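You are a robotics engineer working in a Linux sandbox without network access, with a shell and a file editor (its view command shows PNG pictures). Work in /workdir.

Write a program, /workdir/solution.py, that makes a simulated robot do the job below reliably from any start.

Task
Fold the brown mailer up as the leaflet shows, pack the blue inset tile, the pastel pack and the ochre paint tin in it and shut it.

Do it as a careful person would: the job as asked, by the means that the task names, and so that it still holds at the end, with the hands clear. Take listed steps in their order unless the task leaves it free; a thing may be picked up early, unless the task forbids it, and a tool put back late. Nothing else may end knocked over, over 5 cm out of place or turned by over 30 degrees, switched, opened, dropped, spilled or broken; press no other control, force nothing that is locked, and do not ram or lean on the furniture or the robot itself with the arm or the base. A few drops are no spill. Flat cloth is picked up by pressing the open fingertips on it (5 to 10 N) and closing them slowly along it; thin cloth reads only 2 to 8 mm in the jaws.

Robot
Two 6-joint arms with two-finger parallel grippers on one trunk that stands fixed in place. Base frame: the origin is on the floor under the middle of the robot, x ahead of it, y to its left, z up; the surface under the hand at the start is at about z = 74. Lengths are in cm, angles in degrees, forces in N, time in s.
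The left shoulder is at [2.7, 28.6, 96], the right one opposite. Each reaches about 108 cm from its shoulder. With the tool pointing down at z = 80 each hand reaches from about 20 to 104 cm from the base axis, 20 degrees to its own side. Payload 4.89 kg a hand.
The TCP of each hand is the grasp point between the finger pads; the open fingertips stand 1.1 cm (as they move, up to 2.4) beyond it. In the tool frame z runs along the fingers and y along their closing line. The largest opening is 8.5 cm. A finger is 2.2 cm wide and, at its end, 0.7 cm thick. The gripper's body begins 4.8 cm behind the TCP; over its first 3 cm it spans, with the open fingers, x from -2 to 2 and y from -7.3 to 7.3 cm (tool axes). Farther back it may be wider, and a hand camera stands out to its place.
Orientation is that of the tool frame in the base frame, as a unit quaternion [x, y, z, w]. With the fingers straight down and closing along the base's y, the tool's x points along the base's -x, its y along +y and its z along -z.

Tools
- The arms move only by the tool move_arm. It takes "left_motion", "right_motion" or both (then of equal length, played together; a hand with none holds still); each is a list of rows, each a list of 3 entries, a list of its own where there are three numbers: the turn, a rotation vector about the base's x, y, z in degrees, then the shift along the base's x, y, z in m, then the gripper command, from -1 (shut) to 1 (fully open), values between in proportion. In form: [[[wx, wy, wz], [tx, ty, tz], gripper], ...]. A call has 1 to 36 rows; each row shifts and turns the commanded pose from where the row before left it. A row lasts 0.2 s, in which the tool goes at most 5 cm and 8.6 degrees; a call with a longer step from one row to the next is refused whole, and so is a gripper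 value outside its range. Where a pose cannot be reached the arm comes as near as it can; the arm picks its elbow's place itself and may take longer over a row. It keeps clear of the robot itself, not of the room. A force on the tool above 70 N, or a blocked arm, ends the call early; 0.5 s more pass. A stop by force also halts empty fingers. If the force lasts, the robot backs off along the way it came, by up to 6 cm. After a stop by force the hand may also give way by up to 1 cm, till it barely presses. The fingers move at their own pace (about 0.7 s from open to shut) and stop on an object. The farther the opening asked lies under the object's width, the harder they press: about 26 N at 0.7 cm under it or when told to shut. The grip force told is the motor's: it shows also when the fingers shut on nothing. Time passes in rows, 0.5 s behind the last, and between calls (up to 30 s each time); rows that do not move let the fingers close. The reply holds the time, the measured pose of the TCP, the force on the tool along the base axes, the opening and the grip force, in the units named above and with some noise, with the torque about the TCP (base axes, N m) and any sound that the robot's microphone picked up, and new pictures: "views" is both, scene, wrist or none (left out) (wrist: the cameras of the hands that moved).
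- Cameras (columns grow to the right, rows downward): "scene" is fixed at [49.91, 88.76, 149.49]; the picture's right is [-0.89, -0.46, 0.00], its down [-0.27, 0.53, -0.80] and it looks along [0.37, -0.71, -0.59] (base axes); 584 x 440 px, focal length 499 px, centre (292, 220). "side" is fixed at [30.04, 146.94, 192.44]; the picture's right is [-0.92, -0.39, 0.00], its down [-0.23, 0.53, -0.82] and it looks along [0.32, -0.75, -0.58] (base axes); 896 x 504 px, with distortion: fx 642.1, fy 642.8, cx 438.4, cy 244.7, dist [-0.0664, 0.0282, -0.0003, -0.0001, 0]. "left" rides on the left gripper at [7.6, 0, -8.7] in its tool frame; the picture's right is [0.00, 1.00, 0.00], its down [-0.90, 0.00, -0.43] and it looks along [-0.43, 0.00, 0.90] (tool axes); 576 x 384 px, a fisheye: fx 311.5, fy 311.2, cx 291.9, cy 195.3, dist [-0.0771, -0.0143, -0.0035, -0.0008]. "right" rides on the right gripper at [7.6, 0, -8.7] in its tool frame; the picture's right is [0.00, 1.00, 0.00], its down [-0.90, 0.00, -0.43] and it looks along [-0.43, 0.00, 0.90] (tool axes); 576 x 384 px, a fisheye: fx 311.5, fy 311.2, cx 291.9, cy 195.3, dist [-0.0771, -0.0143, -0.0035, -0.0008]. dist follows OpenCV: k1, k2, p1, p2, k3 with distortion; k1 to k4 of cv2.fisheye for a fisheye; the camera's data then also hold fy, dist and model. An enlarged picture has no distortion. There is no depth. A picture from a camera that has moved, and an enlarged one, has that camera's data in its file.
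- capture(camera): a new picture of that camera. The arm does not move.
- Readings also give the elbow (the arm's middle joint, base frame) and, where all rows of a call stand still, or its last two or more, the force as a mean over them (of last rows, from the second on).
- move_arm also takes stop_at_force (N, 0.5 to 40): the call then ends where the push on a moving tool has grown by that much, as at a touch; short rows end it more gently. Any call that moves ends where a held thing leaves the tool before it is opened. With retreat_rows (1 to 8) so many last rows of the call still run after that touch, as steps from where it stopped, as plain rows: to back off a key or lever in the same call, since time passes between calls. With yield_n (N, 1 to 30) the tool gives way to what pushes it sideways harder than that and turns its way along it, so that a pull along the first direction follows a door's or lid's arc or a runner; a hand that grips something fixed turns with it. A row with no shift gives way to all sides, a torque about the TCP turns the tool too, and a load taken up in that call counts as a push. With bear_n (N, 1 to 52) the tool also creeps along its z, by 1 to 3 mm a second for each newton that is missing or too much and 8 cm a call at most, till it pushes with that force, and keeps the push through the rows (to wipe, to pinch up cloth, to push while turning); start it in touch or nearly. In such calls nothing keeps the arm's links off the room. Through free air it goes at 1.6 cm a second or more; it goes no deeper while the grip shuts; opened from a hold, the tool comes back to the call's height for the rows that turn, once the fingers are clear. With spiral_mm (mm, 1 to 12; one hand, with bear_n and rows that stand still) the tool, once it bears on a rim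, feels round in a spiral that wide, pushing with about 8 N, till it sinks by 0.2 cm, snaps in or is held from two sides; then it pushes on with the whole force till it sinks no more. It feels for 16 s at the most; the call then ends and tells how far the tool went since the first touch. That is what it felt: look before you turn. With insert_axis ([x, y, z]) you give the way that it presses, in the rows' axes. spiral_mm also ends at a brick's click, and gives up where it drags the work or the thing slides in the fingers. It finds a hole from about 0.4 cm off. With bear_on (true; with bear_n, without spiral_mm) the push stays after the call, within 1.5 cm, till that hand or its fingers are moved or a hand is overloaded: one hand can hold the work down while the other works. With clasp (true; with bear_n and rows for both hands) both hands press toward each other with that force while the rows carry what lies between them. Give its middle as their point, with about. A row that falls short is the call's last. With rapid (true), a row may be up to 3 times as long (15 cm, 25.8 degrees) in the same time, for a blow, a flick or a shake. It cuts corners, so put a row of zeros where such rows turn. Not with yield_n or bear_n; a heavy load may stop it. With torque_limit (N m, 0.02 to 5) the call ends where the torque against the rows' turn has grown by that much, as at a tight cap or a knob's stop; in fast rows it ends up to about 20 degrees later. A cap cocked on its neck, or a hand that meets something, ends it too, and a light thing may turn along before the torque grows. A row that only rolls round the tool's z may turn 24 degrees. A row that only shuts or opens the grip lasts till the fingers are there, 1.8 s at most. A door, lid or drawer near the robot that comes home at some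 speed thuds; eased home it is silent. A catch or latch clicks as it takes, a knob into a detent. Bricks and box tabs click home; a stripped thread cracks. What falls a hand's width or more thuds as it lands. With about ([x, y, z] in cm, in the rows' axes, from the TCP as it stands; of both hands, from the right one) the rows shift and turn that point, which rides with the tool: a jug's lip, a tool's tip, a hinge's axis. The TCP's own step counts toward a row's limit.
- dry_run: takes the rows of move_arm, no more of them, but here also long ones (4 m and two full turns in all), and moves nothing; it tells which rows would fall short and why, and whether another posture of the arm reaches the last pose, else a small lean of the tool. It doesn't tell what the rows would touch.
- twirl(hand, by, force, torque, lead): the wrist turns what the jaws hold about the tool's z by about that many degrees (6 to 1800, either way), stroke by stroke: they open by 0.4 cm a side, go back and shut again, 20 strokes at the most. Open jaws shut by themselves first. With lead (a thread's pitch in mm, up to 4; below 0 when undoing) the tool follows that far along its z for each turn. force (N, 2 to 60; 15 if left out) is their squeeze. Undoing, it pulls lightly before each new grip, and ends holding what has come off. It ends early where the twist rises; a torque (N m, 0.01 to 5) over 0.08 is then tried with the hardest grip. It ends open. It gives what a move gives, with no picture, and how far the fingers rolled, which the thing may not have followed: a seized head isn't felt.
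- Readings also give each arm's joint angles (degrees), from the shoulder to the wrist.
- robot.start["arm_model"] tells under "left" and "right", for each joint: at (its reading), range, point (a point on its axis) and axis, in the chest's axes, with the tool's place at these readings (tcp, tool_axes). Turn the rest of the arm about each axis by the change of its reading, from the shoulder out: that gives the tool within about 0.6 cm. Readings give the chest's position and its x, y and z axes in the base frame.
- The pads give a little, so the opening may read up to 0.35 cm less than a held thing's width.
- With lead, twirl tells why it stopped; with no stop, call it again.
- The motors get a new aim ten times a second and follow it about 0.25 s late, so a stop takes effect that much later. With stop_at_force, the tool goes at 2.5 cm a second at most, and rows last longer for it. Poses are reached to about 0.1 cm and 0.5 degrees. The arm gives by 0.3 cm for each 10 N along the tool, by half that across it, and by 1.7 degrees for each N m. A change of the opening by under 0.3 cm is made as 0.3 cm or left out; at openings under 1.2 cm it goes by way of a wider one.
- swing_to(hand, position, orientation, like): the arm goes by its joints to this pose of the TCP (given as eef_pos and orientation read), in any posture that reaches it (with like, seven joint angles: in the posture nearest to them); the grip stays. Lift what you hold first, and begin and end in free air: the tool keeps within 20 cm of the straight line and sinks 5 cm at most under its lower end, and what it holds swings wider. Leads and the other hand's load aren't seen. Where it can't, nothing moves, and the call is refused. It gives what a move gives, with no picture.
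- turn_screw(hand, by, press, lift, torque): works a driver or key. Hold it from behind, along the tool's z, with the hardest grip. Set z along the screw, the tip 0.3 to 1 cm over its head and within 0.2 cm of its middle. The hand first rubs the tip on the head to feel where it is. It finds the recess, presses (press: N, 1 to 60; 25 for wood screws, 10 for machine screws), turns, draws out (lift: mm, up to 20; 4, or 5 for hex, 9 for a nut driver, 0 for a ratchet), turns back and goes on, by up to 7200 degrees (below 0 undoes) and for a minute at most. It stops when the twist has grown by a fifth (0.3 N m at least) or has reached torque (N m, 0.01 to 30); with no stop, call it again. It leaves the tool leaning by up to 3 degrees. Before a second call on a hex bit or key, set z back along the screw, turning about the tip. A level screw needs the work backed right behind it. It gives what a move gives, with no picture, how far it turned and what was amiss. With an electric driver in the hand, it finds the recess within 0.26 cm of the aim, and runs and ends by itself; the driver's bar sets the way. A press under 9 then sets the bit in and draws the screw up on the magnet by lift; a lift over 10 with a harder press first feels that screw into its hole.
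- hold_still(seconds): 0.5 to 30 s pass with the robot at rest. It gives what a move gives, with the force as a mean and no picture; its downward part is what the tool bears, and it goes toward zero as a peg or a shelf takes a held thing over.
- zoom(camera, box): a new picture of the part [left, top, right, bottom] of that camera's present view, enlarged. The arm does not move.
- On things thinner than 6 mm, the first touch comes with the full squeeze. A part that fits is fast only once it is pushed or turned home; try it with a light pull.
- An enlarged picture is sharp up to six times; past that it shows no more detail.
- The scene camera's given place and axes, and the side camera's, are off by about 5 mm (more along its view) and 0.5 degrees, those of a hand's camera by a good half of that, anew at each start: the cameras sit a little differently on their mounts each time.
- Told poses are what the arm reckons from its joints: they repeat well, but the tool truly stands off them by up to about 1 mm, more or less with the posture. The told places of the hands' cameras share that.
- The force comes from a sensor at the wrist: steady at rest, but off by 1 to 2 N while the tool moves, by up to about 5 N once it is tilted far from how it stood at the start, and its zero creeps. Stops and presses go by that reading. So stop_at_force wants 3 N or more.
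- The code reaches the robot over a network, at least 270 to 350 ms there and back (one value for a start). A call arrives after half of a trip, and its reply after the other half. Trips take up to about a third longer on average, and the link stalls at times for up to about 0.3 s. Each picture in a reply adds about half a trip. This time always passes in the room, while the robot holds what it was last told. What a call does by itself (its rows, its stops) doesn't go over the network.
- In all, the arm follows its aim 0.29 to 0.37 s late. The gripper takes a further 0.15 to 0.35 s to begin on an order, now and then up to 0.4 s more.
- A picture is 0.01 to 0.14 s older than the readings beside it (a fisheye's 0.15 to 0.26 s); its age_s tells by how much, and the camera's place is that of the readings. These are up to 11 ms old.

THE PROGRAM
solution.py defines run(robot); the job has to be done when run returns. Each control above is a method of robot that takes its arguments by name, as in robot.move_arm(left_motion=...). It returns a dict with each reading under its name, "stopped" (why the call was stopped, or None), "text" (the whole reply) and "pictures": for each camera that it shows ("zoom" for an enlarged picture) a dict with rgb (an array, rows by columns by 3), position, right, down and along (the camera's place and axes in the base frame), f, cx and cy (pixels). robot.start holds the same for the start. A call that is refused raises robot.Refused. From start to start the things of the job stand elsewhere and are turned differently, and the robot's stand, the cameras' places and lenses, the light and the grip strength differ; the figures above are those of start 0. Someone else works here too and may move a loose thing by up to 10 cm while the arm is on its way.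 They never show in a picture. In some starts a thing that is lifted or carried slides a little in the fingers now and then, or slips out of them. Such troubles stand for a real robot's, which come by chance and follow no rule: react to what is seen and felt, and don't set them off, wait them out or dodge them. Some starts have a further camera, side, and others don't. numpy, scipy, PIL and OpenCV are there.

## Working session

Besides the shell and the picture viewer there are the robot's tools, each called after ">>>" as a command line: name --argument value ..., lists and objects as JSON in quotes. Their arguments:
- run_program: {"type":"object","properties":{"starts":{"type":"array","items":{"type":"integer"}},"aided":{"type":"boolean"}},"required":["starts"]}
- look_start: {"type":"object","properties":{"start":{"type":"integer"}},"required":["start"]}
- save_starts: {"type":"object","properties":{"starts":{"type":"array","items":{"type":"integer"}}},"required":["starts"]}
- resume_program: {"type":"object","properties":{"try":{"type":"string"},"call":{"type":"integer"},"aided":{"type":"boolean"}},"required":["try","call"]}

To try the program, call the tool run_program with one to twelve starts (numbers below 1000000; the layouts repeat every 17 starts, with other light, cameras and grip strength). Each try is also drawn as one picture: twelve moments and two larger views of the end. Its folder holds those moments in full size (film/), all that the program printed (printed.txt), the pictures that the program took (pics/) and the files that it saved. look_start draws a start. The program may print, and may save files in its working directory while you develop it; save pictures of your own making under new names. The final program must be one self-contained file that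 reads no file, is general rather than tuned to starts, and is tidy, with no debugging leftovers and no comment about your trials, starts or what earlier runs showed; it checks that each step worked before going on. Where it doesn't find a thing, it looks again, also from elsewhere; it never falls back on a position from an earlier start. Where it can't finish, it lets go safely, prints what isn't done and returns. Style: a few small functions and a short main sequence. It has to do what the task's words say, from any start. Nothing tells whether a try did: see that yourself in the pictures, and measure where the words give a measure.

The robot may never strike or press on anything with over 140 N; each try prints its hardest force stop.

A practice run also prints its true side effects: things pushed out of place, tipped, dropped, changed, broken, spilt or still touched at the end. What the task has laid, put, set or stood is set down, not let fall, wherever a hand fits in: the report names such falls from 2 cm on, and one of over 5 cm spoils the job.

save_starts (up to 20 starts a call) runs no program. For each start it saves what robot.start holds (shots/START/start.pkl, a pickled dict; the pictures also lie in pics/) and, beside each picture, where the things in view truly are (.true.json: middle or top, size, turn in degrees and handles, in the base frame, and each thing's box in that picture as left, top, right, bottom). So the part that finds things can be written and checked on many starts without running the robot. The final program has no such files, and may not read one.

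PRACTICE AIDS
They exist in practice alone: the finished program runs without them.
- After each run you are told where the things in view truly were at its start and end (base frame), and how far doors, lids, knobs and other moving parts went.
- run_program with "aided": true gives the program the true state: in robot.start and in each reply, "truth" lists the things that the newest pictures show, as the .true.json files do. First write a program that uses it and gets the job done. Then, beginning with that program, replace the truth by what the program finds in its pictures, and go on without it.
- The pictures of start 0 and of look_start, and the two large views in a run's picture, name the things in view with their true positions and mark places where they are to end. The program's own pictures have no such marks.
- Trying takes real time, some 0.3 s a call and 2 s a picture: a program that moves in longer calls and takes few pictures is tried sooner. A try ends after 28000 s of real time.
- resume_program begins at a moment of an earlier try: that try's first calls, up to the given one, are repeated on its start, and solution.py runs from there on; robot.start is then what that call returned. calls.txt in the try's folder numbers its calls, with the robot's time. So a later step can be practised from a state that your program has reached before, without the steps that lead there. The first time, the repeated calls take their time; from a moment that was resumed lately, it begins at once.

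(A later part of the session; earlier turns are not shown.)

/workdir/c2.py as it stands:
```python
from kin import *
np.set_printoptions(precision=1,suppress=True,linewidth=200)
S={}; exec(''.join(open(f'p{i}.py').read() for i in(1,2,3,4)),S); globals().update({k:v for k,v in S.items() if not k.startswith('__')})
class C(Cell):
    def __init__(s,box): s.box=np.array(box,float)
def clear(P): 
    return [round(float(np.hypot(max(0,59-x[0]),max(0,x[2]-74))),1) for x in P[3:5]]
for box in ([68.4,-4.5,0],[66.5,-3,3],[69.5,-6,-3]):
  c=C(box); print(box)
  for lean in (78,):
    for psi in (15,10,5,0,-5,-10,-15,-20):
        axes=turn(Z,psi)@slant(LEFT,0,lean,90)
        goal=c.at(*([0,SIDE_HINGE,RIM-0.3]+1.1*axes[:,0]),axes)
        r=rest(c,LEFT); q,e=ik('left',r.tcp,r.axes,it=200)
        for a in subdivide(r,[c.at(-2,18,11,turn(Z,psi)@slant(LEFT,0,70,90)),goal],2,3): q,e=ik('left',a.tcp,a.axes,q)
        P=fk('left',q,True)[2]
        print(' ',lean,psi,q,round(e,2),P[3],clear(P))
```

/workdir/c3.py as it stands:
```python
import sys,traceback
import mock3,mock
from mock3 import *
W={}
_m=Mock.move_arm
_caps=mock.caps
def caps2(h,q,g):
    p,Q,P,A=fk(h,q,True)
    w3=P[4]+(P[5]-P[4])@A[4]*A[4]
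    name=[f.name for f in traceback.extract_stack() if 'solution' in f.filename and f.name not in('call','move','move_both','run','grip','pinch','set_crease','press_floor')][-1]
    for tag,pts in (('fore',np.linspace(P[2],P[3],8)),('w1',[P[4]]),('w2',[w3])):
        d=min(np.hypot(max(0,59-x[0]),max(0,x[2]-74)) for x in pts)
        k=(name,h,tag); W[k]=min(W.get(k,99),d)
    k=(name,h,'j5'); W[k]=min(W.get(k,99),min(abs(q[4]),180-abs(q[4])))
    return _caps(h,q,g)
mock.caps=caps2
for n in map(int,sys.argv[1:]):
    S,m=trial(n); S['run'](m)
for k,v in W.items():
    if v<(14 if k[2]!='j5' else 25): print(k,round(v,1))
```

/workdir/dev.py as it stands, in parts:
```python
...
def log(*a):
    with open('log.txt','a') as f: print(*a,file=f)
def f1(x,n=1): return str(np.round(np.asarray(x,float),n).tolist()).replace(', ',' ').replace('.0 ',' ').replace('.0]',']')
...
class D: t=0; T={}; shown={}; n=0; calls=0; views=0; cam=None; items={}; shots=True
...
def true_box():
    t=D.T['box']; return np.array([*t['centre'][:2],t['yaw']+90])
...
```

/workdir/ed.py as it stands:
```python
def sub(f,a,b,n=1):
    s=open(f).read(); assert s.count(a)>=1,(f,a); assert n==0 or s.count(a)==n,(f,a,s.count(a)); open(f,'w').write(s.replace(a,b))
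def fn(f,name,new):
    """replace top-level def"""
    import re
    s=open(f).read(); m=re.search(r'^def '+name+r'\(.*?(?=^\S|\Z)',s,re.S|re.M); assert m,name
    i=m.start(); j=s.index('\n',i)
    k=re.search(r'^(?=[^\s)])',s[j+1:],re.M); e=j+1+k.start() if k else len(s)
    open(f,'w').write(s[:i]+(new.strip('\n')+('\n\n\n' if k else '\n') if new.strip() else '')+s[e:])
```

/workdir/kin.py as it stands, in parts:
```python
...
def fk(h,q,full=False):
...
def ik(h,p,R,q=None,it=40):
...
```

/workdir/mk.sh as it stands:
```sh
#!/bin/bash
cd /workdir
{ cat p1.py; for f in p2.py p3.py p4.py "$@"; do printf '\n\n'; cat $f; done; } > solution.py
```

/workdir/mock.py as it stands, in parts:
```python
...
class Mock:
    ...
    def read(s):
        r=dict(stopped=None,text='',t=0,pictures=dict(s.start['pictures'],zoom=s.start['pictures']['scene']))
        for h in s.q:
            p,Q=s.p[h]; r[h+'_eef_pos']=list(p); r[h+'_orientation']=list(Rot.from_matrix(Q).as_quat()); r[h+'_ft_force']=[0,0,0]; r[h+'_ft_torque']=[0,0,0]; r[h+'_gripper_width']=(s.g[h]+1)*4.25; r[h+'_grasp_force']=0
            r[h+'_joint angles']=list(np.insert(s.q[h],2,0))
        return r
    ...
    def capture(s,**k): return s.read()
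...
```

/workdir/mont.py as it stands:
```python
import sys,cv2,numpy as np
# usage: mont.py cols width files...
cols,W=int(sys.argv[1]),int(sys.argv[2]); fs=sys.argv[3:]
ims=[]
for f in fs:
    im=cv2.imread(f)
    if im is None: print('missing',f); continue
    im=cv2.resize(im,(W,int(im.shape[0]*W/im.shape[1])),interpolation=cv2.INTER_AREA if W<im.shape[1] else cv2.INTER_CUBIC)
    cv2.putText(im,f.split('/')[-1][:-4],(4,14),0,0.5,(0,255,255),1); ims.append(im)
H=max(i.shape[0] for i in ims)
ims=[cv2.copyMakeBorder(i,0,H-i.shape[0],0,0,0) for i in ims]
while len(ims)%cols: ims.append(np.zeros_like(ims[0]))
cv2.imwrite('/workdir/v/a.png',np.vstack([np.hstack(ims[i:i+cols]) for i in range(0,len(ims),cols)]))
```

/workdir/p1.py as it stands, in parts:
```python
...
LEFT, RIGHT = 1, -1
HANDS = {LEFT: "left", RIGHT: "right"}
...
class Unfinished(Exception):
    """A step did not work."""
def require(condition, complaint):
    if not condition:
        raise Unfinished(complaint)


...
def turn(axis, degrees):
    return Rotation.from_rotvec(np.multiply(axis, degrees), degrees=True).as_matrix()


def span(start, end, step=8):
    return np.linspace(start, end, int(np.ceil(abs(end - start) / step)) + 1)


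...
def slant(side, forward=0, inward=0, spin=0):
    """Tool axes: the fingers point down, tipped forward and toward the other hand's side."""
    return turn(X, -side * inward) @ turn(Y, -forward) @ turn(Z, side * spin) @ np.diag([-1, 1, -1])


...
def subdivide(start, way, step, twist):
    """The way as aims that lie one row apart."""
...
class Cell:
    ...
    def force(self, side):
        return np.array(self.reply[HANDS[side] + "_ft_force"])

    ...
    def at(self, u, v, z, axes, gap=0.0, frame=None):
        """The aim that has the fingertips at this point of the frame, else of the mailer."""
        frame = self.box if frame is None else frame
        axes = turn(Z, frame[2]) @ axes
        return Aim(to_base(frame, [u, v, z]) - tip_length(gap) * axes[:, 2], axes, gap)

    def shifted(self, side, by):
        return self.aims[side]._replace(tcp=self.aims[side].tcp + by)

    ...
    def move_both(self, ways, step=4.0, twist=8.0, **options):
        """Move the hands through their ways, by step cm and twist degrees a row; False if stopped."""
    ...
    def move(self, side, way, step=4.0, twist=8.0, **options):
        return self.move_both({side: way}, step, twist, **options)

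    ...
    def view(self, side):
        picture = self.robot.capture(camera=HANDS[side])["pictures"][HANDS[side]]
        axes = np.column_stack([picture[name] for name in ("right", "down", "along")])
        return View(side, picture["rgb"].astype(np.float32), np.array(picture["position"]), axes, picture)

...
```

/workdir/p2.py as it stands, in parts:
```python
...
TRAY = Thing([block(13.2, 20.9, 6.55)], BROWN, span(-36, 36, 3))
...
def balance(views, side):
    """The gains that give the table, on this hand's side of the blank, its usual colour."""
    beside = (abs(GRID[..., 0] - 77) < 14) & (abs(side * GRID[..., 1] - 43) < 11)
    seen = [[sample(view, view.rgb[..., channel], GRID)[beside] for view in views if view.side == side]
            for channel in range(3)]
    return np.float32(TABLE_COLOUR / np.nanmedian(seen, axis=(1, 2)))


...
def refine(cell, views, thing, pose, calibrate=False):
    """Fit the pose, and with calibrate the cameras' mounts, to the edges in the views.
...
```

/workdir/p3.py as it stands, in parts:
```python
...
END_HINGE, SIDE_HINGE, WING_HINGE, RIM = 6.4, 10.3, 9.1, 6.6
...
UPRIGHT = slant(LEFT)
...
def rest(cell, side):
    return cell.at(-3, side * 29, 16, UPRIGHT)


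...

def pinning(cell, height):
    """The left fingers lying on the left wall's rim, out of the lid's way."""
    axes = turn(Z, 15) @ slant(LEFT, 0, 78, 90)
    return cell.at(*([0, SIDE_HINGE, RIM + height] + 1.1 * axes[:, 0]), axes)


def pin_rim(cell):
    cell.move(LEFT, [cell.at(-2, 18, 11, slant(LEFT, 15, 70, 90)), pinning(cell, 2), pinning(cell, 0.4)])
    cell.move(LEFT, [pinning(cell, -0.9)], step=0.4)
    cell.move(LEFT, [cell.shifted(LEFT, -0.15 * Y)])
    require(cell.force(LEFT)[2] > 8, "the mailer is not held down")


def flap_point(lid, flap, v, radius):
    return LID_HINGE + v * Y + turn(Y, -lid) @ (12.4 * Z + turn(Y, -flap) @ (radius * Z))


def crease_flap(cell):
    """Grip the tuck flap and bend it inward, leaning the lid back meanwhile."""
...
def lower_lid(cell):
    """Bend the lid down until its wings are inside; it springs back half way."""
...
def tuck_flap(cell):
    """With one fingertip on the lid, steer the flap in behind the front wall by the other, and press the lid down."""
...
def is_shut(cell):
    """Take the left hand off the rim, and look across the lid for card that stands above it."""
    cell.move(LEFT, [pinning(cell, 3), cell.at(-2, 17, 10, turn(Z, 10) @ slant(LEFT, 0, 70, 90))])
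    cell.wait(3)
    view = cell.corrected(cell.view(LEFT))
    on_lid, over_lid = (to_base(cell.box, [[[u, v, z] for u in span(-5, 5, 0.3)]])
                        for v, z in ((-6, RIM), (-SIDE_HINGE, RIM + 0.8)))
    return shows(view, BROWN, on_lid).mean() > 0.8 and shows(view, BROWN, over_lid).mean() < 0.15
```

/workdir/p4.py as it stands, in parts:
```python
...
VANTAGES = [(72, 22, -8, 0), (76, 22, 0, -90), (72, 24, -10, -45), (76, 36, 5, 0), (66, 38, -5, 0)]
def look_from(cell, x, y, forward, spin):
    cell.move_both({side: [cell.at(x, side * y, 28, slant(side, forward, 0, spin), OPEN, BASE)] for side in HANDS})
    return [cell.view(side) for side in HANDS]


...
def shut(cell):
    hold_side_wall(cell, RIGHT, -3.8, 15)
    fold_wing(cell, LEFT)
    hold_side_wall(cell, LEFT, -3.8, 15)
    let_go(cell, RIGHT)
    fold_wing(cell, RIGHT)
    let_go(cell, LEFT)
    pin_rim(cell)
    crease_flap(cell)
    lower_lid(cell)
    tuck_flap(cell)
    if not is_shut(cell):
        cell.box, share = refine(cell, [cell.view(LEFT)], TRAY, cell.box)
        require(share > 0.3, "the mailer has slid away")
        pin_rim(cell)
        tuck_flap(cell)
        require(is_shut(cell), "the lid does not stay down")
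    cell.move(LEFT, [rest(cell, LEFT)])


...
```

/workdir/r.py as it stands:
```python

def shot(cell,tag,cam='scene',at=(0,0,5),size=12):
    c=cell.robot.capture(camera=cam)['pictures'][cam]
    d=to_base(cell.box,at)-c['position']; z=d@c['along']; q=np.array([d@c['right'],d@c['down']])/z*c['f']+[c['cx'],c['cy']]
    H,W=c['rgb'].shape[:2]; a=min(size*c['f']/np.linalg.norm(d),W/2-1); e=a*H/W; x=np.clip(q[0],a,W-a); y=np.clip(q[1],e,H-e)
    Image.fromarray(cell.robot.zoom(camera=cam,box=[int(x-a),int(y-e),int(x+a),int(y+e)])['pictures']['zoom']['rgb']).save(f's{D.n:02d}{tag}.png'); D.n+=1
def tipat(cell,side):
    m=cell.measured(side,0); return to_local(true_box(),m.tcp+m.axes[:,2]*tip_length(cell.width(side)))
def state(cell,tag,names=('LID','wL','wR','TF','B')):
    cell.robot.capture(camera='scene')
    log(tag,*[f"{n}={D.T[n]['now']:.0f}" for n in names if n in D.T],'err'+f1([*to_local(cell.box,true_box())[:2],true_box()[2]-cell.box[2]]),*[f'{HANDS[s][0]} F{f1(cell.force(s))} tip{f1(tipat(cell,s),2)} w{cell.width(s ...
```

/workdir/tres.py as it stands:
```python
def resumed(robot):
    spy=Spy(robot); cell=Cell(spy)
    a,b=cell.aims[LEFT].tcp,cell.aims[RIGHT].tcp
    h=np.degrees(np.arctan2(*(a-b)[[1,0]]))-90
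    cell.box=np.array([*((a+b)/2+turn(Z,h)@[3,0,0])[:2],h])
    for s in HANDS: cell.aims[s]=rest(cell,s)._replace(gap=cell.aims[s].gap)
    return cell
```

```bash
cd /workdir && python3 - <<'E'
from ed import sub,fn
fn('p3.py','pinning','''def pinning(cell, height):
    """The left fingers lying on the left wall's rim, out of the lid's way; turned back, to keep the wrist high."""
    axes = turn(Z, -15) @ slant(LEFT, 0, 78, 90)
    return cell.at(*([0, SIDE_HINGE, RIM + height] + 1.1 * axes[:, 0]), axes)


def beside_rim(cell):
    """The left hand off the rim, with its camera looking across the mailer."""
    return cell.at(-5, 17, 10, turn(Z, -10) @ slant(LEFT, 0, 70, 90))
''')
sub('p3.py',"[cell.at(-2, 18, 11, slant(LEFT, 15, 70, 90)), pinning(cell, 2)","[beside_rim(cell), pinning(cell, 2)")
sub('p3.py',"[pinning(cell, 3), cell.at(-2, 17, 10, turn(Z, 10) @ slant(LEFT, 0, 70, 90))]","[pinning(cell, 3), beside_rim(cell)]")
E
grep -n -A22 "^def pinning" p3.py; python3 c3.py 10 2>&1 | grep -v "^call.*table': (0.8" | tail -60
cat > c4.py <<'E'
exec(open('c2.py').read().split('for box in')[0])
def at_flap(cell,angle,lean,back, gap=0.0, radius=2.2):
    lid = np.interp(angle, [68, 116], [0, back])
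    axes = turn(Y, -lid - angle) @ slant(RIGHT, 0, lean, -90)
    return cell.at(*flap_point(lid, angle, 1, radius), axes, gap)
for lean,back in ((28,-32),(28,-35),(24,-32),(32,-32)):
  for box in ([67.3,-4,0],[68.4,-4.5,0],[66.5,-3,3],[70,-6,-4],[70,-6,4],[70,-2,4]):
    c=C(box); r=rest(c,RIGHT); q,e=ik('right',r.tcp,r.axes,it=200); m=(99,)
    way=[c.at(-4,-22,28,UPRIGHT),at_flap(c,0,lean,back,6,9)]+[at_flap(c,a,lean,back) for a in span(0,116,5)]
    for i,a in enumerate(subdivide(r,way,2,3)):
        q,e=ik('right',a.tcp,a.axes,q); P=fk('right',q,True)[2]
        d=min(np.hypot(max(0,59-x[0]),max(0,x[2]-74)) for x in [*np.linspace(P[2],P[3],8),P[4]])
        if d<m[0]: m=(round(d,1),i,P[3],P[4],q)
    print(lean,back,box,*m)
E
python3 c4.py
```

```text
273:def pinning(cell, height):
274-    """The left fingers lying on the left wall's rim, out of the lid's way; turned back, to keep the wrist high."""
275-    axes = turn(Z, -15) @ slant(LEFT, 0, 78, 90)
276-    return cell.at(*([0, SIDE_HINGE, RIM + height] + 1.1 * axes[:, 0]), axes)
277-
278-
279-def beside_rim(cell):
280-    """The left hand off the rim, with its camera looking across the mailer."""
281-    return cell.at(-5, 17, 10, turn(Z, -10) @ slant(LEFT, 0, 70, 90))
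282-
283-
284-def pin_rim(cell):
285-    cell.move(LEFT, [beside_rim(cell), pinning(cell, 2), pinning(cell, 0.4)])
286-    cell.move(LEFT, [pinning(cell, -0.9)], step=0.4)
287-    cell.move(LEFT, [cell.shifted(LEFT, -0.15 * Y)])
288-    require(cell.force(LEFT)[2] > 8, "the mailer is not held down")
289-
290-
291-def flap_point(lid, flap, v, radius):
292-    return LID_HINGE + v * Y + turn(Y, -lid) @ (12.4 * Z + turn(Y, -flap) @ (radius * Z))
293-
294-
295-def crease_flap(cell):
call 29 line ['fold_tray:965', 'fold_front_wall:453'] {'arms': (2.1, (24, 'cam', 'link'))}
call 30 line ['fold_front_wall:454', 'set_crease:383'] {'arms': (2.1, (0, 'cam', 'link'))}
call 56 line ['fold_tray:967', 'hold_front_wall:506'] {'arms': (2.2, (2, 'link', 'w2'))}
call 193 line ['fold_wing:620', 'turn_wing:495'] {'left jump': (-26.2, 9)}
call 210 line ['fold_wing:620', 'turn_wing:495'] {'right jump': (-26.0, 8)}
('squeeze_wing', 'left', 'j5') 20.0
('squeeze_wing', 'right', 'j5') 20.6
('pin_rim', 'left', 'w2') 12.3
('pin_rim', 'left', 'j5') 20.8
('crease_flap', 'left', 'w2') 12.3
('crease_flap', 'left', 'j5') 20.8
('crease_flap', 'right', 'fore') 9.9
('crease_flap', 'right', 'w1') 11.0
('lower_lid', 'left', 'w2') 12.3
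('lower_lid', 'left', 'j5') 20.8
('tuck_flap', 'left', 'w2') 12.3
('tuck_flap', 'left', 'j5') 20.8
('is_shut', 'left', 'j5') 20.9
28 -32 [67.3, -4, 0] 9.9 80 [ 57.  -28.   83.7] [ 53.8 -15.7  83.7] [ 14.6  57.3  96.8 238.7  76.5 -88.5]
28 -32 [68.4, -4.5, 0] 9.8 80 [ 57.9 -28.5  83.7] [ 54.9 -16.2  83.7] [ 13.8  57.8  95.5 237.7  75.7 -88.5]
28 -32 [66.5, -3, 3] 9.9 80 [ 56.9 -27.6  83.7] [ 53.6 -15.4  83.7] [ 15.   57.3  96.8 238.6  73.9 -88.7]
28 -32 [70, -6, -4] 9.7 80 [ 58.6 -29.2  83.7] [ 55.7 -16.8  83.7] [ 13.   58.1  94.5 237.2  78.9 -88.2]
28 -32 [70, -6, 4] 9.7 80 [ 59.7 -31.   83.7] [ 57.3 -18.5  83.7] [ 10.9  58.5  93.3 236.1  68.8 -89.2]
28 -32 [70, -2, 4] 9.7 80 [ 60.6 -26.9  83.7] [ 57.3 -14.6  83.7] [ 14.8  59.7  89.8 233.9  72.8 -88.8]
28 -35 [67.3, -4, 0] 10.9 80 [ 57.2 -28.1  84.7] [ 54.1 -15.8  84.7] [ 14.4  56.2  96.9 234.9  76.2 -87.7]
28 -35 [68.4, -4.5, 0] 10.8 80 [ 58.1 -28.7  84.7] [ 55.1 -16.3  84.7] [ 13.6  56.6  95.5 234.   75.5 -87.8]
28 -35 [66.5, -3, 3] 10.9 80 [ 57.1 -27.7  84.7] [ 53.9 -15.5  84.7] [ 14.8  56.2  96.9 234.8  73.7 -88.1]
28 -35 [70, -6, -4] 10.7 80 [ 58.8 -29.3  84.7] [ 56.  -16.9  84.7] [ 12.8  56.9  94.6 233.5  78.6 -87.4]
28 -35 [70, -6, 4] 10.7 80 [ 59.9 -31.   84.7] [ 57.5 -18.6  84.7] [ 10.8  57.4  93.3 232.2  68.7 -88.9]
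28 -35 [70, -2, 4] 10.7 80 [ 60.8 -26.9  84.7] [ 57.6 -14.7  84.7] [ 14.7  58.6  89.8 230.1  72.6 -88.3]
24 -32 [67.3, -4, 0] 10.1 79 [ 56.6 -26.3  83.8] [ 53.  -14.1  83.8] [ 16.5  57.3  96.7 238.4  82.4 -88.3]
24 -32 [68.4, -4.5, 0] 9.9 79 [ 57.5 -26.8  83.8] [ 54.1 -14.6  83.8] [ 15.7  57.7  95.3 237.5  81.6 -88.4]
24 -32 [66.5, -3, 3] 10.1 79 [ 56.4 -25.9  83.8] [ 52.7 -13.8  83.8] [ 16.9  57.2  96.8 238.5  79.9 -88.5]
24 -32 [70, -6, -4] 9.8 79 [ 58.3 -27.4  83.8] [ 55.  -15.1  83.8] [ 14.9  58.1  94.2 236.8  84.8 -88.1]
24 -32 [70, -6, 4] 9.8 79 [ 59.1 -29.3  83.8] [ 56.4 -16.9  83.8] [ 12.7  58.3  93.6 236.2  74.6 -89.1]
24 -32 [70, -2, 4] 9.8 79 [ 60.  -25.2  83.8] [ 56.4 -13.   83.8] [ 16.6  59.6  89.9 233.9  78.5 -88.7]
32 -32 [67.3, -4, 0] 9.7 80 [ 57.5 -29.7  83.6] [ 54.7 -17.3  83.6] [ 12.7  57.5  96.6 238.7  70.6 -88.6]
32 -32 [68.4, -4.5, 0] 9.6 80 [ 58.4 -30.2  83.6] [ 55.8 -17.8  83.6] [ 11.9  57.9  95.2 237.7  69.9 -88.7]
32 -32 [66.5, -3, 3] 9.7 80 [ 57.5 -29.3  83.6] [ 54.6 -16.9  83.6] [ 13.1  57.5  96.5 238.5  68.1 -88.9]
32 -32 [70, -6, -4] 9.6 80 [ 59.  -30.9  83.6] [ 56.5 -18.4  83.6] [ 11.1  58.2  94.5 237.3  73.  -88.4]
32 -32 [70, -6, 4] 9.6 80 [ 60.3 -32.6  83.6] [ 58.3 -20.   83.6] [  9.1  58.8  92.6 235.7  63.1 -89.4]
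32 -32 [70, -2, 4] 9.6 80 [ 61.2 -28.5  83.6] [ 58.3 -16.1  83.6] [ 13.1  60.   89.3 233.7  67.  -89. ]
```

```bash
cd /workdir && grep -n -A26 "def crease_flap" runs/035_start10/solution.py | cut -c1-220; grep -c "" runs/*/log.txt | wc -l; grep -l "crease_flap" runs/*/log.txt | wc -l;  grep -h "hardest press" runs/*/log.txt | sed 's/![0-9]*//' | sort | uniq -c; grep -l "hardest press" runs/*/log.txt
```

```text
314:def crease_flap(b,top=116):
315-    def at(a,o=0,r=1.6):
316-        t=np.radians(-np.interp(a,[68,116],[0,28])); f=t+np.radians(a)
317-        K=np.array([6.4,2,6.45])+12.4*np.array([-np.sin(t),0,np.cos(t)])+r*np.array([-np.sin(f),0,np.cos(f)])
318-        return W(b,*K,lean(-1,np.degrees(f),0,-90),o)
319-    mv(b,-1,[W(b,-4,-20,28,aim(0)),at(0,6,9),at(0,6,2.4),at(0,6,2.2)]); mv(b,-1,[(None,None,-1)]); b.zm('flap')
320-    mv(b,-1,[at(a) for a in span(0,top,5)],v=2); b.r.hold_still(seconds=6); b.zm('held')
321-    mv(b,-1,[at(a) for a in span(top,68,5)],v=2); mv(b,-1,[at(68,3)]); mv(b,-1,[at(68,3,9)],v=2); b.zm('rest')
322-def shut(b):
323-    R=lean(-1,0,0,-90); v=4.5
324-    mv(b,-1,[W(b,0,0,28,lean(-1,30,0,-45)),W(b,10.5,2,23,aim(0)),on_lid(b,-14)])
325-    mv(b,-1,[on_lid(b,x) for x in span(-14,76,5)],v=1.5); b.zm('lid')
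326-    mv(b,-1,[on_lid(b,x) for x in span(76,35)]+[W(b,-4,v,21,R),on_flap(b,42,55)],v=2); b.zm('rest')
327-    for k in [(42,55),(48,75),(51,95)],[(51,95),(53,114)],[(53,114),(62,114)],[(62,114),(68,112)]:
328-        mv(b,-1,path(b,k,5),v=1); b.zm('flap')
329-    p,R=b.cmd['right']; mv(b,-1,[(p-4*R[:,2],None)],v=1); b.zm('free')
330-    V=lean(-1,10,0,-90); mv(b,-1,[W(b,-10,0,15,R),W(b,-4,0,14,V)])
331-    for z in (9,6.7,6.3): mv(b,-1,[W(b,-4.5,0,z,V)],v=.7); b.zm('press')
332-    b.r.hold_still(seconds=6)
333-    b.go(right=[W(b,-4.5,0,12,V),W(b,-4,-30,22,aim(0))],left=[pin_side(b,1,-3),W(b,-2,18,11,lean(1,15,70,90)),W(b,4,22,16,aim(0))]); b.zm('end')
334-    b.r.hold_still(seconds=20); b.zm('end')
335-def run(robot):
336-    b=Dev(robot); b.see('x',['scene']); b.setbox(); pin(b); crease_flap(b); shut(b)
103
51
     33      hardest press of base, trunk or arm so far: 33 N
      3      hardest press of base, trunk or arm so far: 37 N
runs/038_start4/log.txt
runs/040_start4/log.txt
```

```bash
cd /workdir && cat > c5.py <<'E'
exec(open('c2.py').read().split('for box in')[0])
def at_flap(cell,angle,lean,back, gap=0.0, radius=1.6):
    lid = np.interp(angle, [68, 116], [0, back])
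    axes = turn(Y, -lid - angle) @ slant(RIGHT, 0, lean, -90)
    return cell.at(*flap_point(lid, angle, 2, radius), axes, gap)
for lean,back in ((0,-28),):
  for box in ([67.3,-4,0],):
    c=C(box); r=rest(c,RIGHT); q,e=ik('right',r.tcp,r.axes,it=200); m=(99,)
    way=[c.at(-4,-22,28,UPRIGHT),at_flap(c,0,lean,back,6,9)]+[at_flap(c,a,lean,back) for a in span(0,116,5)]
    for i,a in enumerate(subdivide(r,way,2,3)):
        q,e=ik('right',a.tcp,a.axes,q); P=fk('right',q,True)[2]
        d=min(np.hypot(max(0,59-x[0]),max(0,x[2]-74)) for x in [*np.linspace(P[2],P[3],8),P[4]])
        if d<11: print(round(d,1),i,P[2],P[3],P[4],q,a.tcp)
E
python3 c5.py; grep -n "held\|leant" runs/035_start10/log.txt; cat runs/035_start10/calls.txt | tail -45 | head -20
```

```text
10.1 77 [ 38.1 -23.5 116.9] [ 56.3 -13.5  83.7] [50.1 -2.4 83.7] [ 28.9  60.5  87.5 233.4 118.8 -87.8] [75. -2. 92.]
8.6 78 [ 38.8 -23.3 115.6] [ 57.1 -13.3  82.4] [51.  -2.2 82.4] [ 28.6  62.6  85.3 235.6 118.6 -88.9] [75.5 -2.  91.5]
4:      ! the right forearm leant on something, up to 30 N
5:held B=86 LID=-18 TF=111 box[0.8, -0.1, 0.1] 4 t0 | l[0.1 9.8 7.7] F[7.2 -2.6 22.6] r[10.4 2.6 18.1] F[0.5 5.2 9.9] w0.27
6:      ! the right forearm leant on something, up to 23 N
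193 419.1 s capture
194 424.2 s move_arm
195 426.0 s move_arm
196 427.1 s move_arm
197 428.7 s move_arm
198 431.6 s move_arm
199 431.9 s capture
200 432.3 s zoom
201 437.4 s move_arm
202 439.4 s move_arm
203 439.6 s zoom
204 445.9 s move_arm
205 452.7 s hold_still
206 453.0 s zoom
207 456.5 s move_arm
208 458.2 s move_arm
209 460.0 s move_arm
210 460.3 s zoom
211 464.9 s move_arm
212 469.7 s move_arm
```

```bash
cd /workdir && cat > t5.py <<'E'
def run(robot):
    cell=resumed(robot); D.shots=False
    for c in ('scene','left','right'): cell.robot.capture(camera=c)
    log('box',f1(cell.box,2),'true',f1(true_box(),2))
    pin_rim(cell); state(cell,'pin'); shot(cell,'a',size=25); log(cell.reply['left_joint angles'])
    crease_flap(cell); state(cell,'flap'); lower_lid(cell); state(cell,'lid'); log('half open:'); tuck_flap(cell); state(cell,'tuck'); shot(cell,'b',size=25)
    log(is_shut(cell)); state(cell,'end'); cell.move(LEFT,[rest(cell,LEFT)]); shot(cell,'c',size=25)
    print(open('log.txt').read())
E
./mk.sh dev.py r.py tres.py t5.py
```

```text
(no output)
```

>>> resume_program --try "070_start82605" --call 266 --aided true

```text
start 82605: the program ran to its end; ended at 787 s after 43 calls; force stops 0; side effects: none; picture: runs/073_start82605/film.png
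truly, at the start (base frame, cm): brown mailer middle [72.3, -1.5, 74.1], turned -114.0 degrees; blue inset tile middle [65.0, 21.6, 74.8], turned -93.0 degrees; brown mailer inside top [72.6, -1.6, 74.3], turned -114.0 degrees; pastel pack middle [73.8, -38.6, 74.8], turned -32.0 degrees; ochre paint tin middle [83.9, -31.4, 74.8], turned -53.0 degrees; brown mailer left front ear middle [68.9, 14.1, 74.1], turned to -0.0 degrees (shut 90.0, open 0.0); brown mailer front wall middle [63.6, 2.4, 74.1], turned to 0.0 degrees (shut 90.0, open 0.0); brown mailer right inner wall middle [64.0, -20.1, 74.1], turned to 0.0 degrees (shut 90.0, open 0.0); brown mailer left outer wall middle [77.8, 10.9, 74.1], turned to 0.0 degrees (shut 90.0, open 0.0); brown mailer right wall top middle [65.4, -17.0, 74.1], turned to 0.0 degrees (shut 90.0, open 0.0); brown mailer left wall top middle [79.2, 14.0, 74.1], turned to 0.0 degrees (shut 90.0, open 0.0); brown mailer left inner wall middle [80.6, 17.2, 74.1], turned to 0.0 degrees (shut 90.0, open 0.0); brown mailer right outer wall middle [66.8, -13.8, 74.1], turned to 0.0 degrees (shut 90.0, open 0.0); brown mailer right back ear middle [75.7, -17.1, 74.1], turned to 0.0 degrees (shut 90.0, open 0.0); brown mailer right front ear middle [58.5, -9.4, 74.1], turned to -0.0 degrees (shut 90.0, open 0.0); brown mailer left back ear middle [86.1, 6.5, 74.1], turned to 0.0 degrees (shut 90.0, open 0.0)
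truly, at the end (base frame, cm): brown mailer middle [68.4, -4.8, 74.1], turned -91.0 degrees; blue inset tile middle [65.8, -1.7, 75.1], turned -91.0 degrees; brown mailer inside top [68.8, -4.8, 74.3], turned -91.0 degrees; pastel pack middle [68.7, -8.0, 75.1], turned -1.0 degrees; brown mailer right wall top middle [68.2, -14.8, 80.5], turned to 89.4 degrees (shut 90.0, open 0.0); brown mailer left wall top middle [68.6, 5.2, 80.5], turned to 88.4 degrees (shut 90.0, open 0.0); brown mailer right outer wall middle [68.2, -15.2, 77.3], turned to 89.6 degrees (shut 90.0, open 0.0); brown mailer left outer wall middle [68.6, 5.5, 77.3], turned to 89.6 degrees (shut 90.0, open 0.0); brown mailer right inner wall middle [68.2, -14.5, 77.4], turned to 89.9 degrees (shut 90.0, open 0.0); brown mailer right lid wing middle [68.2, -13.8, 77.9], turned to 94.5 degrees (shut 90.0, open 0.0); brown mailer left inner wall middle [68.6, 4.8, 77.4], turned to 91.0 degrees (shut 90.0, open 0.0); brown mailer left lid wing middle [68.5, 4.2, 77.9], turned to 93.6 degrees (shut 90.0, open 0.0); brown mailer lid middle [68.4, -4.8, 80.2], turned to 91.0 degrees (shut 90.0, open 0.0); brown mailer front wall middle [62.0, -4.7, 77.3], turned to 89.3 degrees (shut 90.0, open 0.0); brown mailer tuck flap middle [62.3, -4.7, 77.2], turned to 88.6 degrees (shut 90.0, open 0.0); brown mailer back wall middle [74.7, -4.9, 77.3], turned to 91.1 degrees (shut 90.0, open 0.0)
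truly, parts that move: brown mailer left front ear turns from 90 (shut) to 0 (open) degrees: -0 at the start, -0 to -0 on the way, -0 at the end; brown mailer front wall turns from 90 (shut) to 0 (open) degrees: 0 at the start, 0 to 90 on the way, 89.3 at the end; brown mailer right inner wall turns from 90 (shut) to 0 (open) degrees: 0 at the start, 0 to 89.9 on the way, 89.9 at the end; brown mailer left outer wall turns from 90 (shut) to 0 (open) degrees: 0 at the start, 0 to 90.4 on the way, 89.6 at the end; brown mailer right wall top turns from 90 (shut) to 0 (open) degrees: 0 at the start, 0 to 89.6 on the way, 89.4 at the end; brown mailer left wall top turns from 90 (shut) to 0 (open) degrees: 0 at the start, 0 to 88.4 on the way, 88.4 at the end; brown mailer left inner wall turns from 90 (shut) to 0 (open) degrees: 0 at the start, 0 to 91 on the way, 91 at the end; brown mailer right outer wall turns from 90 (shut) to 0 (open) degrees: 0 at the start, 0 to 89.6 on the way, 89.6 at the end
box [68.45 -4.45 -0.6] true [68.3 -4.6 -1]
6 pin_rim  B=90 F=90 eBL=90 eBR=90 iL=91 iR=90 oL=90 oR=90 tL=88 tR=90 wL=94 wR=94 err[-0.2 -0.2 -0.4]
pin LID=-1 wL=94 wR=94 TF=-0 B=90 err[-0.2 -0.2 -0.4] l F[-5.3 0.7 21.4] tip[0.05 10.16 7.44] w0.00 r F[-0.2 0.3 -0.1] tip[-2.71 -28.82 16.11] w0.00
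[-1.7, 53.9, 0.0, 77.9, 75.8, 20.5, 32.3]
    TF^115
18 crease_flap  LID=-8 TF=68 err[-0.1 -0.3 -0.4]
flap LID=-8 wL=94 wR=94 TF=68 B=91 err[-0.1 -0.3 -0.4] l F[0.1 -1.5 19.7] tip[0.08 10.24 7.44] w0.00 r F[-0.6 -4.4 2.1] tip[-1.9 1.33 22.34] w2.99
23 lower_lid  LID=42 err[-0.1 -0.3 -0.4]
lid LID=42 wL=94 wR=94 TF=68 B=91 err[-0.1 -0.3 -0.4] l F[-0.3 -1.6 20.4] tip[0.07 10.23 7.44] w0.00 r F[-1 0.4 -0.3] tip[1.1 2.36 15.92] w0.00
half open:
33 tuck_flap  LID=91 TF=89 eFR=90 err[-0.1 -0.3 -0.4]
tuck LID=91 wL=94 wR=94 TF=89 B=91 err[-0.1 -0.3 -0.4] l F[0.1 -1.1 19.7] tip[0.08 10.23 7.43] w0.00 r F[-0.4 0.8 -0.3] tip[-2.67 -28.65 16.08] w0.00
39 is_shut  err[-0.1 -0.3 -0.4]
True
end LID=91 wL=94 wR=94 TF=89 B=91 err[-0.1 -0.3 -0.4] l F[0.8 -1.7 1.1] tip[-5.06 17.21 10.02] w0.00 r F[-0.3 0.2 -0.2] tip[-2.66 -28.67 16.09] w0.00
```

```bash
cd /workdir && python3 mont.py 3 520 runs/073_start82605/s0*.png; cat p2.py
```

```text
# ---------------------------------------------------------------- seeing

# solids: convex parts in the thing's frame; colour: the channel that outweighs another, and by
# what share at the least and for certain; headings: those that the thing is looked for in;
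# share: how much of the solids' outlines has to show.
Thing = namedtuple("Thing", "solids colour headings share", defaults=[0.5])


def prism(half_outline, height):
    """A solid that is symmetric about the u axis."""
    return np.array([(u, side * v, z) for u, v in half_outline for side in HANDS for z in (0, height)])


def block(length, width, height):
    return prism([(-length / 2, width / 2), (length / 2, width / 2)], height)


def on_edge(thing):
    """The thing as it looks when it stands on its edge."""
    solid = thing.solids[0] @ turn(X, 90).T
    return Thing([solid - solid.mean(axis=0) * Y - solid.min(axis=0) * Z], thing.colour, span(-90, 80, 10), 0.4)


TABLE_COLOUR = np.array([102, 95, 86])
BROWN = (0, 2, 0.15, 0.25)
SIDE_FLAPS = [block(13.2, 33.4, 0.3), prism([(-6.2, 16.7), (-5.85, 23.5), (5.85, 23.5), (6.2, 16.7)], 0.3)]
END_WALLS = [prism([(end * 6.8, 16.05), (end * 11, 16.05), (end * 12.3, 13.7), (end * 12.7, 10)], 0.3)
             for end in (-1, 1)]
LID = [prism([(12.7, 9.1), (13.5, 10.8), (15.3, 12.6), (17.9, 14.55), (22.3, 14.55), (24.3, 9.1)], 0.3),
       prism([(24, 8.7), (28.8, 8.7), (30.4, 8.1), (31, 6.5)], 0.3)]
BLANK = Thing(SIDE_FLAPS + END_WALLS + LID, BROWN, span(-60, 60, 4), 0.18)
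FLAPS = Thing(SIDE_FLAPS, BROWN, span(-12, 12, 3), 0.18)
TRAY = Thing([block(13.2, 20.9, 6.55)], BROWN, span(-36, 36, 3))
ITEMS = {
    TIN: Thing([prism([(2.4 * cos(a), 2.4 * sin(a)) for a in span(15, 165, 30)], 1.7)], (1, 2, 0.33, 0.45), [0]),
    PACK: Thing([block(8, 4.2, 1.7)], (0, 1, 0.28, 0.40), span(-90, 80, 10)),
    TILE: Thing([block(5, 5, 1.6)], (2, 0, 0.15, 0.30), span(-40, 40, 10)),
}
CELL = 0.4
GRID = np.stack(np.meshgrid(np.arange(44, 112, CELL), np.arange(-62, 62, CELL), TABLE, indexing="ij"), -1)[:, :, 0]


def sample(view, image, points):
    """The image's values where the fisheye view shows these points; nan outside of it."""
    x, y, z = np.moveaxis((points - view.position) @ view.axes, -1, 0)
    lens, radius = view.lens, np.hypot(x, y) + 1e-9
    angle = np.arctan2(radius, z)
    scale = angle * np.polyval([*lens["dist"][::-1], 1], angle ** 2) / radius
    columns, rows = lens["f"] * scale * x + lens["cx"] - 0.5, lens["fy"] * scale * y + lens["cy"] - 0.5
    values = cv2.remap(image, columns.astype(np.float32), rows.astype(np.float32), cv2.INTER_LINEAR,
                       borderValue=np.nan)
    return np.where(angle < 1.0, values, np.nan)


def shows(view, colour, points):
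    """From 0 to 1, how well the view shows the colour at these points."""
    more, less, least, certain = colour
    a, b = view.rgb[..., more], view.rgb[..., less]
    return sample(view, np.clip(((a - b) / (a + b + 20) - least) / (certain - least), 0, 1), points)


def chart(views, colour, height):
    """Where the level at this height over the table shows the colour."""
    return np.nan_to_num(np.fmax.reduce([shows(view, colour, GRID + height * Z) for view in views]))


def balance(views, side):
    """The gains that give the table, on this hand's side of the blank, its usual colour."""
    beside = (abs(GRID[..., 0] - 77) < 14) & (abs(side * GRID[..., 1] - 43) < 11)
    seen = [[sample(view, view.rgb[..., channel], GRID)[beside] for view in views if view.side == side]
            for channel in range(3)]
    return np.float32(TABLE_COLOUR / np.nanmedian(seen, axis=(1, 2)))


def stencil(thing, heading):
    """Weights that are positive on the thing's footprint and negative around it."""
    radius = int(max(np.linalg.norm(solid, axis=1).max() for solid in thing.solids) / CELL) + 6
    inside = np.zeros((2 * radius + 1, 2 * radius + 1), np.float32)
    for solid in thing.solids:
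        corners = (solid @ turn(Z, heading).T)[:, 1::-1] / CELL + radius
        cv2.fillConvexPoly(inside, cv2.convexHull(np.round(corners).astype(np.int32)), 1)
    around = cv2.dilate(inside, np.ones((9, 9))) - inside
    return inside / inside.sum() - around / around.sum()


def best_match(views, thing, near, within):
    """The rough pose in which the thing's footprint best matches the views."""
    shown = chart(views, thing.colour, thing.solids[0][:, 2].max())
    if thing.colour != BROWN:
        shown = cv2.morphologyEx(shown, cv2.MORPH_CLOSE, cv2.getStructuringElement(cv2.MORPH_ELLIPSE, (11, 11)))
    allowed = np.linalg.norm(GRID[..., :2] - near[:2], axis=-1) < within
    scores = np.array([cv2.filter2D(shown, -1, stencil(thing, heading)) * allowed for heading in thing.headings])
    best = np.unravel_index(scores.argmax(), scores.shape)
    return np.array([*GRID[best[1:]][:2], thing.headings[best[0]]]), scores[best]


def outline(view, solids):
    """Points along the solids' outlines in this view, and the outward direction at each."""
    points, outward = [], []
    for solid in solids:
        rays = solid - view.position
        rays = rays[ConvexHull(rays[:, :2] / -rays[:, 2:]).vertices]
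        for a, b in zip(rays, np.roll(rays, -1, axis=0)):
            count, normal = int(np.linalg.norm(b - a) / 0.3), np.cross(a, b)
            points += [view.position + a + (b - a) * (k + 0.5) / count for k in range(count)]
            outward += [normal / np.linalg.norm(normal)] * count
    return np.array(points), np.array(outward)


def edges(view, thing, pose, reach):
    """Outline points, their outward directions, and how far out the picture's edge lies (or nan)."""
    points, outward = outline(view, [to_base(pose, solid) for solid in thing.solids])
    offsets = np.arange(-reach - 0.3, reach + 0.31, 0.03)
    tint = cv2.GaussianBlur(view.rgb[..., thing.colour[0]] - view.rgb[..., thing.colour[1]], (0, 0), 0.7)
    profiles = sample(view, tint, points[:, None] + outward[:, None] * offsets[:, None])
    profiles = np.maximum.accumulate(profiles[:, ::-1], axis=1)[:, ::-1]
    drops = np.nan_to_num(profiles[:, :-12] - profiles[:, 12:])
    best = drops.argmax(axis=1)
    found = (drops.max(axis=1) > 18) & (best > 0) & (best < drops.shape[1] - 1)
    return points, outward, np.where(found, offsets[best + 6], np.nan)


def refine(cell, views, thing, pose, calibrate=False):
    """Fit the pose, and with calibrate the cameras' mounts, to the edges in the views.

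    Returns the pose and the share of the outline that lies on an edge in the best view."""
    firmness = np.array([0.01, 0.01, 0.1] + ([0.3] * 3 + [20] * 3) * 2) * 3
    size = 15 if calibrate else 3
    for reach in (1.5, 1.0, 0.6, 0.4, 0.3, 0.3):
        rows, gaps, shares = [], [], []
        for view in map(cell.corrected, views):
            points, outward, gap = edges(view, thing, pose, reach)
            lever = np.cross(points - to_base(pose, BASE), outward)[:, 2:]
            mount = -np.hstack([outward @ view.axes, np.cross(points - view.position, outward) @ view.axes])
            rows += [np.hstack([outward[:, :2], lever] + [mount * (view.side == side) for side in HANDS])]
            gaps += [gap]
            shares += [np.mean(abs(gap) < 0.2)]
        rows, gaps = np.vstack(rows), np.concatenate(gaps)
        weights = np.nan_to_num(1 / np.hypot(1, gaps / (0.3 * reach)))
        known = np.concatenate([np.zeros(3), *cell.mounts.values()])
        change = np.linalg.lstsq(np.vstack([rows * weights[:, None], np.diag(firmness)])[:, :size],
                                 np.r_[np.nan_to_num(gaps) * weights, -firmness * known], rcond=None)[0]
        pose = pose + [change[0], change[1], np.degrees(change[2])]
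        for side, correction in zip(HANDS, change[3:].reshape(-1, 6)):
            cell.mounts[side] += correction
    return pose, max(shares)


def locate(cell, views, thing, near, within, calibrate=False):
    """The thing's pose, or None if the views don't show it that close to near."""
    pose, score = best_match([cell.corrected(view) for view in views], thing, near, within)
    if score < 0.15:
        return None
    pose, share = refine(cell, views, thing, pose, calibrate)
    return pose if share > thing.share else None


def table_edge(views):
    """The x at which the brown floor gives way to the grey table."""
    profile = chart(views, BROWN, 0)[:70, abs(GRID[0, :, 1]) < 45].mean(axis=1)
    drops = profile[:-3] - profile[3:]
    require(drops.max() > 0.2, "the table's edge is not to be seen")
    return GRID[drops.argmax(), 0, 0] + 1.5 * CELL


def bare_table(views):
    """Where some view shows grey, and nothing brown or red lies within 4 cm."""
    brown = np.nan_to_num(np.fmin.reduce([shows(view, BROWN, GRID) for view in views]), nan=1)
    return cv2.dilate(cv2.blur(brown, (5, 5)), np.ones((21, 21))) < 0.6
```

View /workdir/v/a.png

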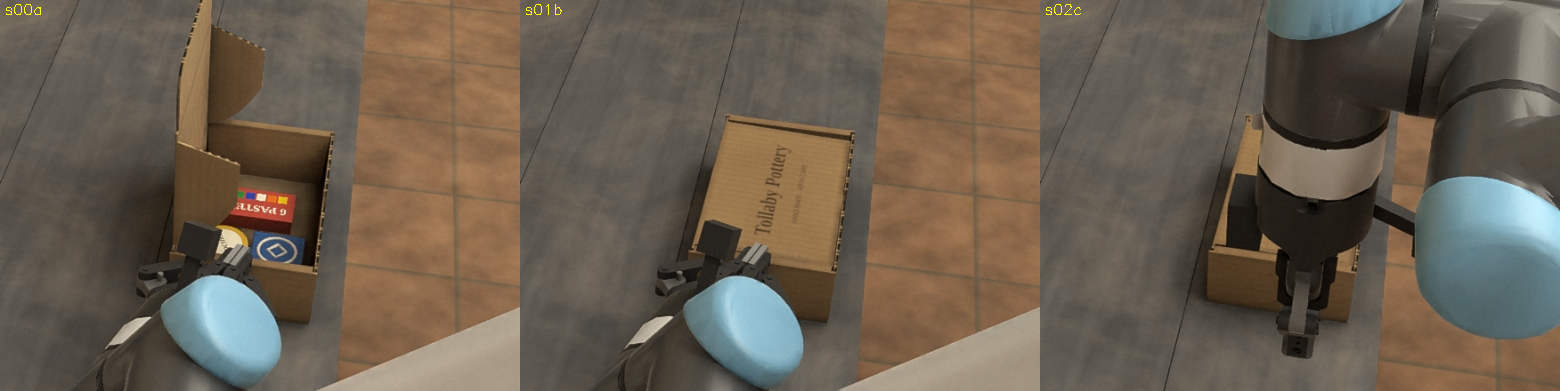

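```bash
cd /workdir && python3 - <<'E'
from ed import sub,fn
fn('p3.py','pin_rim','''def refit_box(cell):
    """Take the mailer's pose anew from beside its rim."""
    cell.box, share = refine(cell, [cell.view(LEFT)], TRAY, cell.box)
    require(share > 0.3, "the mailer has slid away")


def pin_rim(cell):
    for _ in range(2):
        cell.move(LEFT, [beside_rim(cell), pinning(cell, 2), pinning(cell, 0.4)])
        cell.move(LEFT, [pinning(cell, -0.9)], step=0.4)
        cell.move(LEFT, [cell.shifted(LEFT, -0.15 * Y)])
        if cell.force(LEFT)[2] > 8:
            return
        cell.move(LEFT, [pinning(cell, 3), beside_rim(cell)])
        refit_box(cell)
    raise Unfinished("the mailer is not held down")
''')
sub('p4.py','''        cell.box, share = refine(cell, [cell.view(LEFT)], TRAY, cell.box)
        require(share > 0.3, "the mailer has slid away")
''','''        refit_box(cell)
''')
E
cat > t5.py <<'E'
def fits(cell,tag):
    for c in ('scene',): cell.robot.capture(camera=c)
    v=cell.view(LEFT); tb=true_box()
    for err in ([0,0,0],[1,0,0],[-1,0,3],[0,1,-3],[0,-1,0],[0.8,0.8,5]):
        p,s=refine(cell,[v],TRAY,tb+err); log('  fit',tag,err,f1(p-tb,2),round(s,2))
def run(robot):
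    cell=resumed(robot); D.shots=False
    for c in ('scene','left','right'): cell.robot.capture(camera=c)
    cell.gains={s:balance(look_from(cell,*VANTAGES[3]),s) for s in HANDS}; cell.move_both({s:[rest(cell,s)] for s in HANDS}); log(cell.gains)
    log('box',f1(cell.box,2),'true',f1(true_box(),2))
    cell.move(LEFT,[beside_rim(cell)]); fits(cell,'up')
    cell.box=cell.box+[0,1.0,0]
    pin_rim(cell); state(cell,'pin')
    crease_flap(cell); state(cell,'flap'); lower_lid(cell); state(cell,'lid'); cell.move(RIGHT,[cell.shifted(RIGHT,8*Z),rest(cell,RIGHT)]); log('half open:',is_shut(cell)); fits(cell,'half'); refit_box(cell); pin_rim(cell); tuck_flap(cell); state(cell,'tuck')
    log(is_shut(cell)); fits(cell,'shut'); state(cell,'end'); cell.move(LEFT,[rest(cell,LEFT)])
    print(open('log.txt').read())
E
./mk.sh dev.py r.py tres.py t5.py
```

```text
(no output)
```

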